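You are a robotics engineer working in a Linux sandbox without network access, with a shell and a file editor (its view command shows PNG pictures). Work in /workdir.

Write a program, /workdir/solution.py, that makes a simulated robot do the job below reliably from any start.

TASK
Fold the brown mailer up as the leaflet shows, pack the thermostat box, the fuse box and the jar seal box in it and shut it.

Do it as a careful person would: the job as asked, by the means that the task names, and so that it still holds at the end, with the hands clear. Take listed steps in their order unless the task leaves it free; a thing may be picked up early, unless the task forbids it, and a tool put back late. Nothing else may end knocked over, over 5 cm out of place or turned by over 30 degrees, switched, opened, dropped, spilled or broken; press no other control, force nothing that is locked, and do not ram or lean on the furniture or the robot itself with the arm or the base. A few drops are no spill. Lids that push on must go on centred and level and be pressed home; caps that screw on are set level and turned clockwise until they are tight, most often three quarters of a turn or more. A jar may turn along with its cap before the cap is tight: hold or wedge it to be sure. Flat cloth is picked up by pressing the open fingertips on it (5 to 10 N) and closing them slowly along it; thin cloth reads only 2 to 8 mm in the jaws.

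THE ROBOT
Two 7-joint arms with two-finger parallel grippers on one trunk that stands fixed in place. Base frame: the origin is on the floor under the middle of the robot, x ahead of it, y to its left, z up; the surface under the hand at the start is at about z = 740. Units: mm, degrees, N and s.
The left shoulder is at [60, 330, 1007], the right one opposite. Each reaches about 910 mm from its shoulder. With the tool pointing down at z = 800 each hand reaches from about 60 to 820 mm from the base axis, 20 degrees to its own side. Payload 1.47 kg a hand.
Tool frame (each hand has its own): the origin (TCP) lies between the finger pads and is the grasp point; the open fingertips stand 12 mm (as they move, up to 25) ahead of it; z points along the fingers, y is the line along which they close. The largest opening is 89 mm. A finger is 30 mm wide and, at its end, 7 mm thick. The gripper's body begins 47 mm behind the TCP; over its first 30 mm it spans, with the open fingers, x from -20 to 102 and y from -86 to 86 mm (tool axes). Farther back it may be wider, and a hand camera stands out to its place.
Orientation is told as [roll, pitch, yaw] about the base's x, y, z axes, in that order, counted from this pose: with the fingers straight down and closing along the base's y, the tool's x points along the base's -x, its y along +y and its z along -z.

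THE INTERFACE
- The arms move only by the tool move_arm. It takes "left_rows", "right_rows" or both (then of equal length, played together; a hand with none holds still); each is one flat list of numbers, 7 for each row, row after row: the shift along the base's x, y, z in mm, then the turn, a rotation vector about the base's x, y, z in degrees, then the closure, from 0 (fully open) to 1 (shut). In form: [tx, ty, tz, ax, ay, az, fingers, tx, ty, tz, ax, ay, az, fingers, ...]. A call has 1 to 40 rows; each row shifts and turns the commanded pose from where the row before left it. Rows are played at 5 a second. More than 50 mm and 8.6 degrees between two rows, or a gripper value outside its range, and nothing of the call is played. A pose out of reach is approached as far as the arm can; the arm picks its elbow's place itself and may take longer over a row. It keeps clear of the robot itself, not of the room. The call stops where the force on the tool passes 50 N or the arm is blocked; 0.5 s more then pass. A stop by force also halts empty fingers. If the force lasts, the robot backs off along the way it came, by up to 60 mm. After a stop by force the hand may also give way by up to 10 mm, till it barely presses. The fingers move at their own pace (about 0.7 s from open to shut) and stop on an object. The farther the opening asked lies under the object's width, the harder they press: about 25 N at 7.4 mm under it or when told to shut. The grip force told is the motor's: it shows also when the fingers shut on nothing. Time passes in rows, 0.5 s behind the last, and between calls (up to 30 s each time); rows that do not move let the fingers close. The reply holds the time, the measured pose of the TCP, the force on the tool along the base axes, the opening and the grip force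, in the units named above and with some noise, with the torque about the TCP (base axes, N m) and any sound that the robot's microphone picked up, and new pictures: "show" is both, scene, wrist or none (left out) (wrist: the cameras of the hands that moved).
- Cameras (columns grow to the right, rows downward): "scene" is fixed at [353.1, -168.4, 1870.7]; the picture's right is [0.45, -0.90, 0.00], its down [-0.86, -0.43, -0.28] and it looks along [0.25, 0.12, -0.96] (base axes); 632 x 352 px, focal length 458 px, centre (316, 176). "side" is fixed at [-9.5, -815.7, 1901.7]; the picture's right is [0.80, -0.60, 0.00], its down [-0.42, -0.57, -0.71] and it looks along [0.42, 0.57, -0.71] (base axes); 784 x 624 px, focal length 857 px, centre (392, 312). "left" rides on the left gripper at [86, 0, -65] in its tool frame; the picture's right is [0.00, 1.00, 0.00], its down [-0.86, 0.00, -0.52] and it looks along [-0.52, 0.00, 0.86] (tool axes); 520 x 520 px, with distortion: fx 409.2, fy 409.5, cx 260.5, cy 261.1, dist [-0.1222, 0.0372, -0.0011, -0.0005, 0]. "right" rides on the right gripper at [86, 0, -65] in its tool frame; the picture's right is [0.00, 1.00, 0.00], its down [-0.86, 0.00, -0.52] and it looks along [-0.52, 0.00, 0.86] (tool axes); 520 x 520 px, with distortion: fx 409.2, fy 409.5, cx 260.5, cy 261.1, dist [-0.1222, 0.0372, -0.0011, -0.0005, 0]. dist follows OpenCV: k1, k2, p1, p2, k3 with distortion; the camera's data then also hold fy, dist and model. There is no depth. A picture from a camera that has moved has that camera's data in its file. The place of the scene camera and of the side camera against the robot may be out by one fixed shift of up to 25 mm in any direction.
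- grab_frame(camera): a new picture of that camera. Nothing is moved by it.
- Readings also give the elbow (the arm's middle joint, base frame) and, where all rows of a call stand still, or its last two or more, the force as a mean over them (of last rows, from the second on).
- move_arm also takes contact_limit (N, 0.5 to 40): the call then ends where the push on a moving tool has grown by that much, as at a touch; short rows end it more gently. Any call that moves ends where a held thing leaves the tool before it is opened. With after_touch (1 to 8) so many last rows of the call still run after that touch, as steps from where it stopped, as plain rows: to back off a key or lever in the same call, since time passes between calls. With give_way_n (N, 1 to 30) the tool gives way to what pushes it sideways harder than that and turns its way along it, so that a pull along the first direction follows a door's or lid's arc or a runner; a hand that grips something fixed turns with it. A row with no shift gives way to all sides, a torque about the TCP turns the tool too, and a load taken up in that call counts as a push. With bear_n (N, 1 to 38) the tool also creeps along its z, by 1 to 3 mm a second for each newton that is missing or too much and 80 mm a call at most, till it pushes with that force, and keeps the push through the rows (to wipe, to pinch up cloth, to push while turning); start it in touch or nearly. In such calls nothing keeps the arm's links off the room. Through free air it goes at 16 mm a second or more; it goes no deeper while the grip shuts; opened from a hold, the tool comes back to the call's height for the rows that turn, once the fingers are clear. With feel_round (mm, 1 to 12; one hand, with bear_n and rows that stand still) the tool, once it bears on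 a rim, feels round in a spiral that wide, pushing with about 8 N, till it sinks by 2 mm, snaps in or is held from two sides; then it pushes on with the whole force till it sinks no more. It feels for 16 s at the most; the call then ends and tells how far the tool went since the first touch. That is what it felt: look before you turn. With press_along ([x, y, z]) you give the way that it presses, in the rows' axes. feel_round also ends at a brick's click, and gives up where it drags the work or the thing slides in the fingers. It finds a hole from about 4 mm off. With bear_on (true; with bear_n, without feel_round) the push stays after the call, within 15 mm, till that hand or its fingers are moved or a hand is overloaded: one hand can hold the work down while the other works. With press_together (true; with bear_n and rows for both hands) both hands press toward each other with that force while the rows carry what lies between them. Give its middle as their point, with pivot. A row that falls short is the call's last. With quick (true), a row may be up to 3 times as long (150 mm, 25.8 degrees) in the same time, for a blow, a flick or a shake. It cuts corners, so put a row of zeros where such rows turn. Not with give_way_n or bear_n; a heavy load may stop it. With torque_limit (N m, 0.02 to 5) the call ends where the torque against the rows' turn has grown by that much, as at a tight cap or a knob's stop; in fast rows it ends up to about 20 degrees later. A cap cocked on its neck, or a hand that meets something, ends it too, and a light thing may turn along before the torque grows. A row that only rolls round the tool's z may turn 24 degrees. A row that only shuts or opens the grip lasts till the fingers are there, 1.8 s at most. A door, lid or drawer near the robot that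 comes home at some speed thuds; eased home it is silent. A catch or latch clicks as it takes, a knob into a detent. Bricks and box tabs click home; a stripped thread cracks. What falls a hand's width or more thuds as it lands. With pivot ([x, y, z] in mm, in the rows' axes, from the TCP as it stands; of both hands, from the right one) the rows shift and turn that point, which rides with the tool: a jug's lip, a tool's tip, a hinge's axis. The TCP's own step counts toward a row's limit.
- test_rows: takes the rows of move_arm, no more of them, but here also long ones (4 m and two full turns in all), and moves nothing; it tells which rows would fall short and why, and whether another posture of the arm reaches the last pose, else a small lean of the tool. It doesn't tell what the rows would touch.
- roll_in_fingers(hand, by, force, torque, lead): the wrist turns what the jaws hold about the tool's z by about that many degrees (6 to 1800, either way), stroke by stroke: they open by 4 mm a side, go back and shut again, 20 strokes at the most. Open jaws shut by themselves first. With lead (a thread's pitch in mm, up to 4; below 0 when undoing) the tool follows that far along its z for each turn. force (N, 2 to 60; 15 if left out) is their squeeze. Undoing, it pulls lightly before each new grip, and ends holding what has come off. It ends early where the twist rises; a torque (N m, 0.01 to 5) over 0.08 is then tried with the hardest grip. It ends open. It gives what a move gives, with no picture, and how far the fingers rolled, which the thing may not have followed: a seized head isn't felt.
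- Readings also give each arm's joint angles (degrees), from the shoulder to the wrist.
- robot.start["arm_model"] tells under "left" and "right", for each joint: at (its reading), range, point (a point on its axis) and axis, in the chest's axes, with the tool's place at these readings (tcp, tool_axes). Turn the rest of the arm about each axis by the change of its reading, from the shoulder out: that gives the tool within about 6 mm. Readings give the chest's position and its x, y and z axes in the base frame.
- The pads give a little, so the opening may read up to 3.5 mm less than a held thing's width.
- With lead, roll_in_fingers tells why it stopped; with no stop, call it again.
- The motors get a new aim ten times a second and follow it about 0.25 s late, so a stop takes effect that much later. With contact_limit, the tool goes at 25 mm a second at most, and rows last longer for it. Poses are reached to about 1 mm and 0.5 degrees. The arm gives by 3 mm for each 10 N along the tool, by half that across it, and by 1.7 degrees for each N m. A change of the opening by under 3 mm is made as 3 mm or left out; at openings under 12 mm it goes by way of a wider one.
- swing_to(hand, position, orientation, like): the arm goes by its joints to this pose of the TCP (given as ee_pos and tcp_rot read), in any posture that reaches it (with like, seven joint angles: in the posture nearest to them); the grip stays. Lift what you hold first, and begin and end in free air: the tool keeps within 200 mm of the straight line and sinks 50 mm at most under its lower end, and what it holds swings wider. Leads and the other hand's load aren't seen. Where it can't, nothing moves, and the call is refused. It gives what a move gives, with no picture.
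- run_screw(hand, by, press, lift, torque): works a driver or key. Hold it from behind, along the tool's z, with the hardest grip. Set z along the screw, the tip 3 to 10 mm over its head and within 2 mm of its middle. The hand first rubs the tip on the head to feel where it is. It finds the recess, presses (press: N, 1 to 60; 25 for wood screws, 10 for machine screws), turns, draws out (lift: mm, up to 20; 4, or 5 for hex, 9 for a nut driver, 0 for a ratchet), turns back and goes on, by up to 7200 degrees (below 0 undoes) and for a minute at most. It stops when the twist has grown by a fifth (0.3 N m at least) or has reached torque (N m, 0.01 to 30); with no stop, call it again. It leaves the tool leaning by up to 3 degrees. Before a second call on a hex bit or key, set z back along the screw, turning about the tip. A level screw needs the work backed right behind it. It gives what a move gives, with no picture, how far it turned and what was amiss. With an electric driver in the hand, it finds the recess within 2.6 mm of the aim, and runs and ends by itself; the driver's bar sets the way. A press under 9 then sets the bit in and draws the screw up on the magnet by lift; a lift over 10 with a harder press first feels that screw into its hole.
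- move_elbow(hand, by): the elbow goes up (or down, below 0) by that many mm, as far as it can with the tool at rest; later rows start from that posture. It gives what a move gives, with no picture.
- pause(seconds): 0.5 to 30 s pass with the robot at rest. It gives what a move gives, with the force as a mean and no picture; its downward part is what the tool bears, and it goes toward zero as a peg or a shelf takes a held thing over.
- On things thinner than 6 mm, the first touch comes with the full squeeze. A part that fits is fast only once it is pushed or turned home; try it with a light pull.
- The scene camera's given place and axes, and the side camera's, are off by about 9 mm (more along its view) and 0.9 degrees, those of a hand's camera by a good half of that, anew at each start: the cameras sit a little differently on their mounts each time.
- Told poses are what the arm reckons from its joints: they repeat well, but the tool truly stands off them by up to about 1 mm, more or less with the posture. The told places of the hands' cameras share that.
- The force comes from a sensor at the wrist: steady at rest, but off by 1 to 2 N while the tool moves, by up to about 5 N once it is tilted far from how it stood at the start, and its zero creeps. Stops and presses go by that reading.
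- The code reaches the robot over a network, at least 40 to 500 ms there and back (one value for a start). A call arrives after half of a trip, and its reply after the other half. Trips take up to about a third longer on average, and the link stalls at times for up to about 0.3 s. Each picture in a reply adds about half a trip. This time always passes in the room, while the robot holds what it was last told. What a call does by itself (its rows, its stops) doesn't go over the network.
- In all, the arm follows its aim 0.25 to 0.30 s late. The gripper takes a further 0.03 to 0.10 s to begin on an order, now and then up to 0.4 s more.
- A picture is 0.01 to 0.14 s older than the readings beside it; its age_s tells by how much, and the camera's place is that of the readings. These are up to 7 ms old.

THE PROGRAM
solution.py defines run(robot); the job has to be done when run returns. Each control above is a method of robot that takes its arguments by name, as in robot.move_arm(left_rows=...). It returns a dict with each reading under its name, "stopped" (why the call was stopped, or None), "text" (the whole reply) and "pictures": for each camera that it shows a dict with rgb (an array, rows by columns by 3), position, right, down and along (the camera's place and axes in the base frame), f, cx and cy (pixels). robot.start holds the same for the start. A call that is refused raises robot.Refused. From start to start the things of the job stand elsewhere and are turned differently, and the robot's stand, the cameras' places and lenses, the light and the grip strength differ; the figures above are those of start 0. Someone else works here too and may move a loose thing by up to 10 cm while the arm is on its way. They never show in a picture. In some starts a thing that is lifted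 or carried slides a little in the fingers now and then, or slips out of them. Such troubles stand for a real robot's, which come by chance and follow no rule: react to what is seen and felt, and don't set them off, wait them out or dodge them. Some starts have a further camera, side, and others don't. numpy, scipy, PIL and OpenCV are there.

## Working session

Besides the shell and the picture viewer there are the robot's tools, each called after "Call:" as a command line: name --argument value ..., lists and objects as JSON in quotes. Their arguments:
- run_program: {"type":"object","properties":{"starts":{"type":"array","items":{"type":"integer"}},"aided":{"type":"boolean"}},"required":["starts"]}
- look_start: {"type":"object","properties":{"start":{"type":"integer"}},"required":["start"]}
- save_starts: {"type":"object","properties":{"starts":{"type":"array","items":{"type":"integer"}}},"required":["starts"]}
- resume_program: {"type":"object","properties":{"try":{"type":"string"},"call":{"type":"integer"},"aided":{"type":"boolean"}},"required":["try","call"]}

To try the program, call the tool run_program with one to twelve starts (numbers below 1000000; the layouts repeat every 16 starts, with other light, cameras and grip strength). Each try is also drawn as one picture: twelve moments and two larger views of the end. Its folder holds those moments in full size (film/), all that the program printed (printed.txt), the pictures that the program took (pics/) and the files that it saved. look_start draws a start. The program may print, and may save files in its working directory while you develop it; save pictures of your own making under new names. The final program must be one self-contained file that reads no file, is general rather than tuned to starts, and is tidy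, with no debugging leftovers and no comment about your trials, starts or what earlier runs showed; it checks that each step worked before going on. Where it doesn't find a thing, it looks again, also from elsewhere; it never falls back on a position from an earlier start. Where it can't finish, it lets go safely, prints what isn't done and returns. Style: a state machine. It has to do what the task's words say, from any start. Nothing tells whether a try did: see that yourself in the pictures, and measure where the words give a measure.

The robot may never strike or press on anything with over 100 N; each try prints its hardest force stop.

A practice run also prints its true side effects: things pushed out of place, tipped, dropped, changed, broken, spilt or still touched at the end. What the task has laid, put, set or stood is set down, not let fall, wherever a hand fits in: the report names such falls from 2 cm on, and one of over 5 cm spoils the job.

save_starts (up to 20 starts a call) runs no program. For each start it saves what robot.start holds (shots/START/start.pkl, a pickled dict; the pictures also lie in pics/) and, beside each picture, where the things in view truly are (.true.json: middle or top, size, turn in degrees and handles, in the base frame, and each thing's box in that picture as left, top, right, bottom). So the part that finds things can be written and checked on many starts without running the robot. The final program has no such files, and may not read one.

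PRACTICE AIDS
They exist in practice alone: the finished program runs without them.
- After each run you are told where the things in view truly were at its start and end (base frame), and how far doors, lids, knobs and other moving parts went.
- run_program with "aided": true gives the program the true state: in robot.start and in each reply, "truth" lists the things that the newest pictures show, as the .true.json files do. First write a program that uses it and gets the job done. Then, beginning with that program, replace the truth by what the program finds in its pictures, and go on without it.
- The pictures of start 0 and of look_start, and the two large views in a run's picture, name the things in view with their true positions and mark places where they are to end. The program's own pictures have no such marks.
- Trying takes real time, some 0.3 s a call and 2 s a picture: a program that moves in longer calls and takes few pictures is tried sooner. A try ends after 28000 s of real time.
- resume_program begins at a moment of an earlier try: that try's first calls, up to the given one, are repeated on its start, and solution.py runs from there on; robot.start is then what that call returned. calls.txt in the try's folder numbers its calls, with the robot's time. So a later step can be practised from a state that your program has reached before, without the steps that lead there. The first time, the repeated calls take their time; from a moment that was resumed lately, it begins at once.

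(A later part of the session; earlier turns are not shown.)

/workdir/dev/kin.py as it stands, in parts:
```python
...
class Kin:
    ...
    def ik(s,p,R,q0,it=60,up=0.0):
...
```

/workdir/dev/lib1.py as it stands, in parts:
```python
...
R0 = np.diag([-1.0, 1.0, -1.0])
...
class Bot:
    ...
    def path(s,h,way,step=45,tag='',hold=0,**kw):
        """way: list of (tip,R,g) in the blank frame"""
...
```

View /workdir/v/a.png

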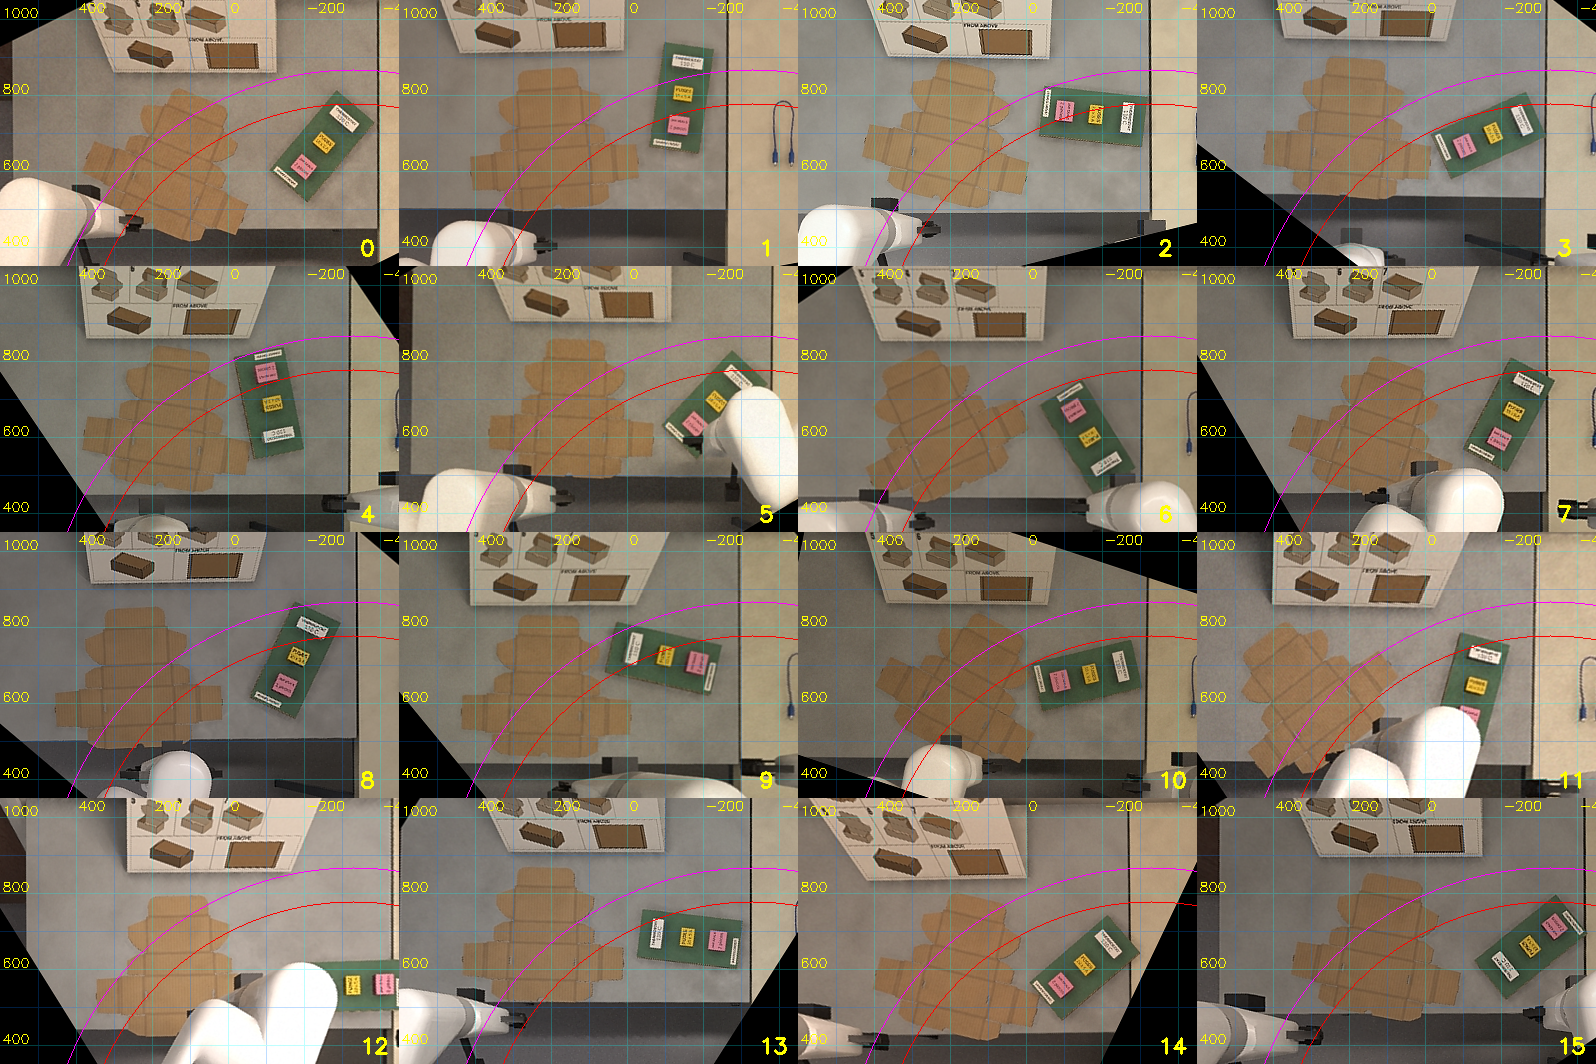

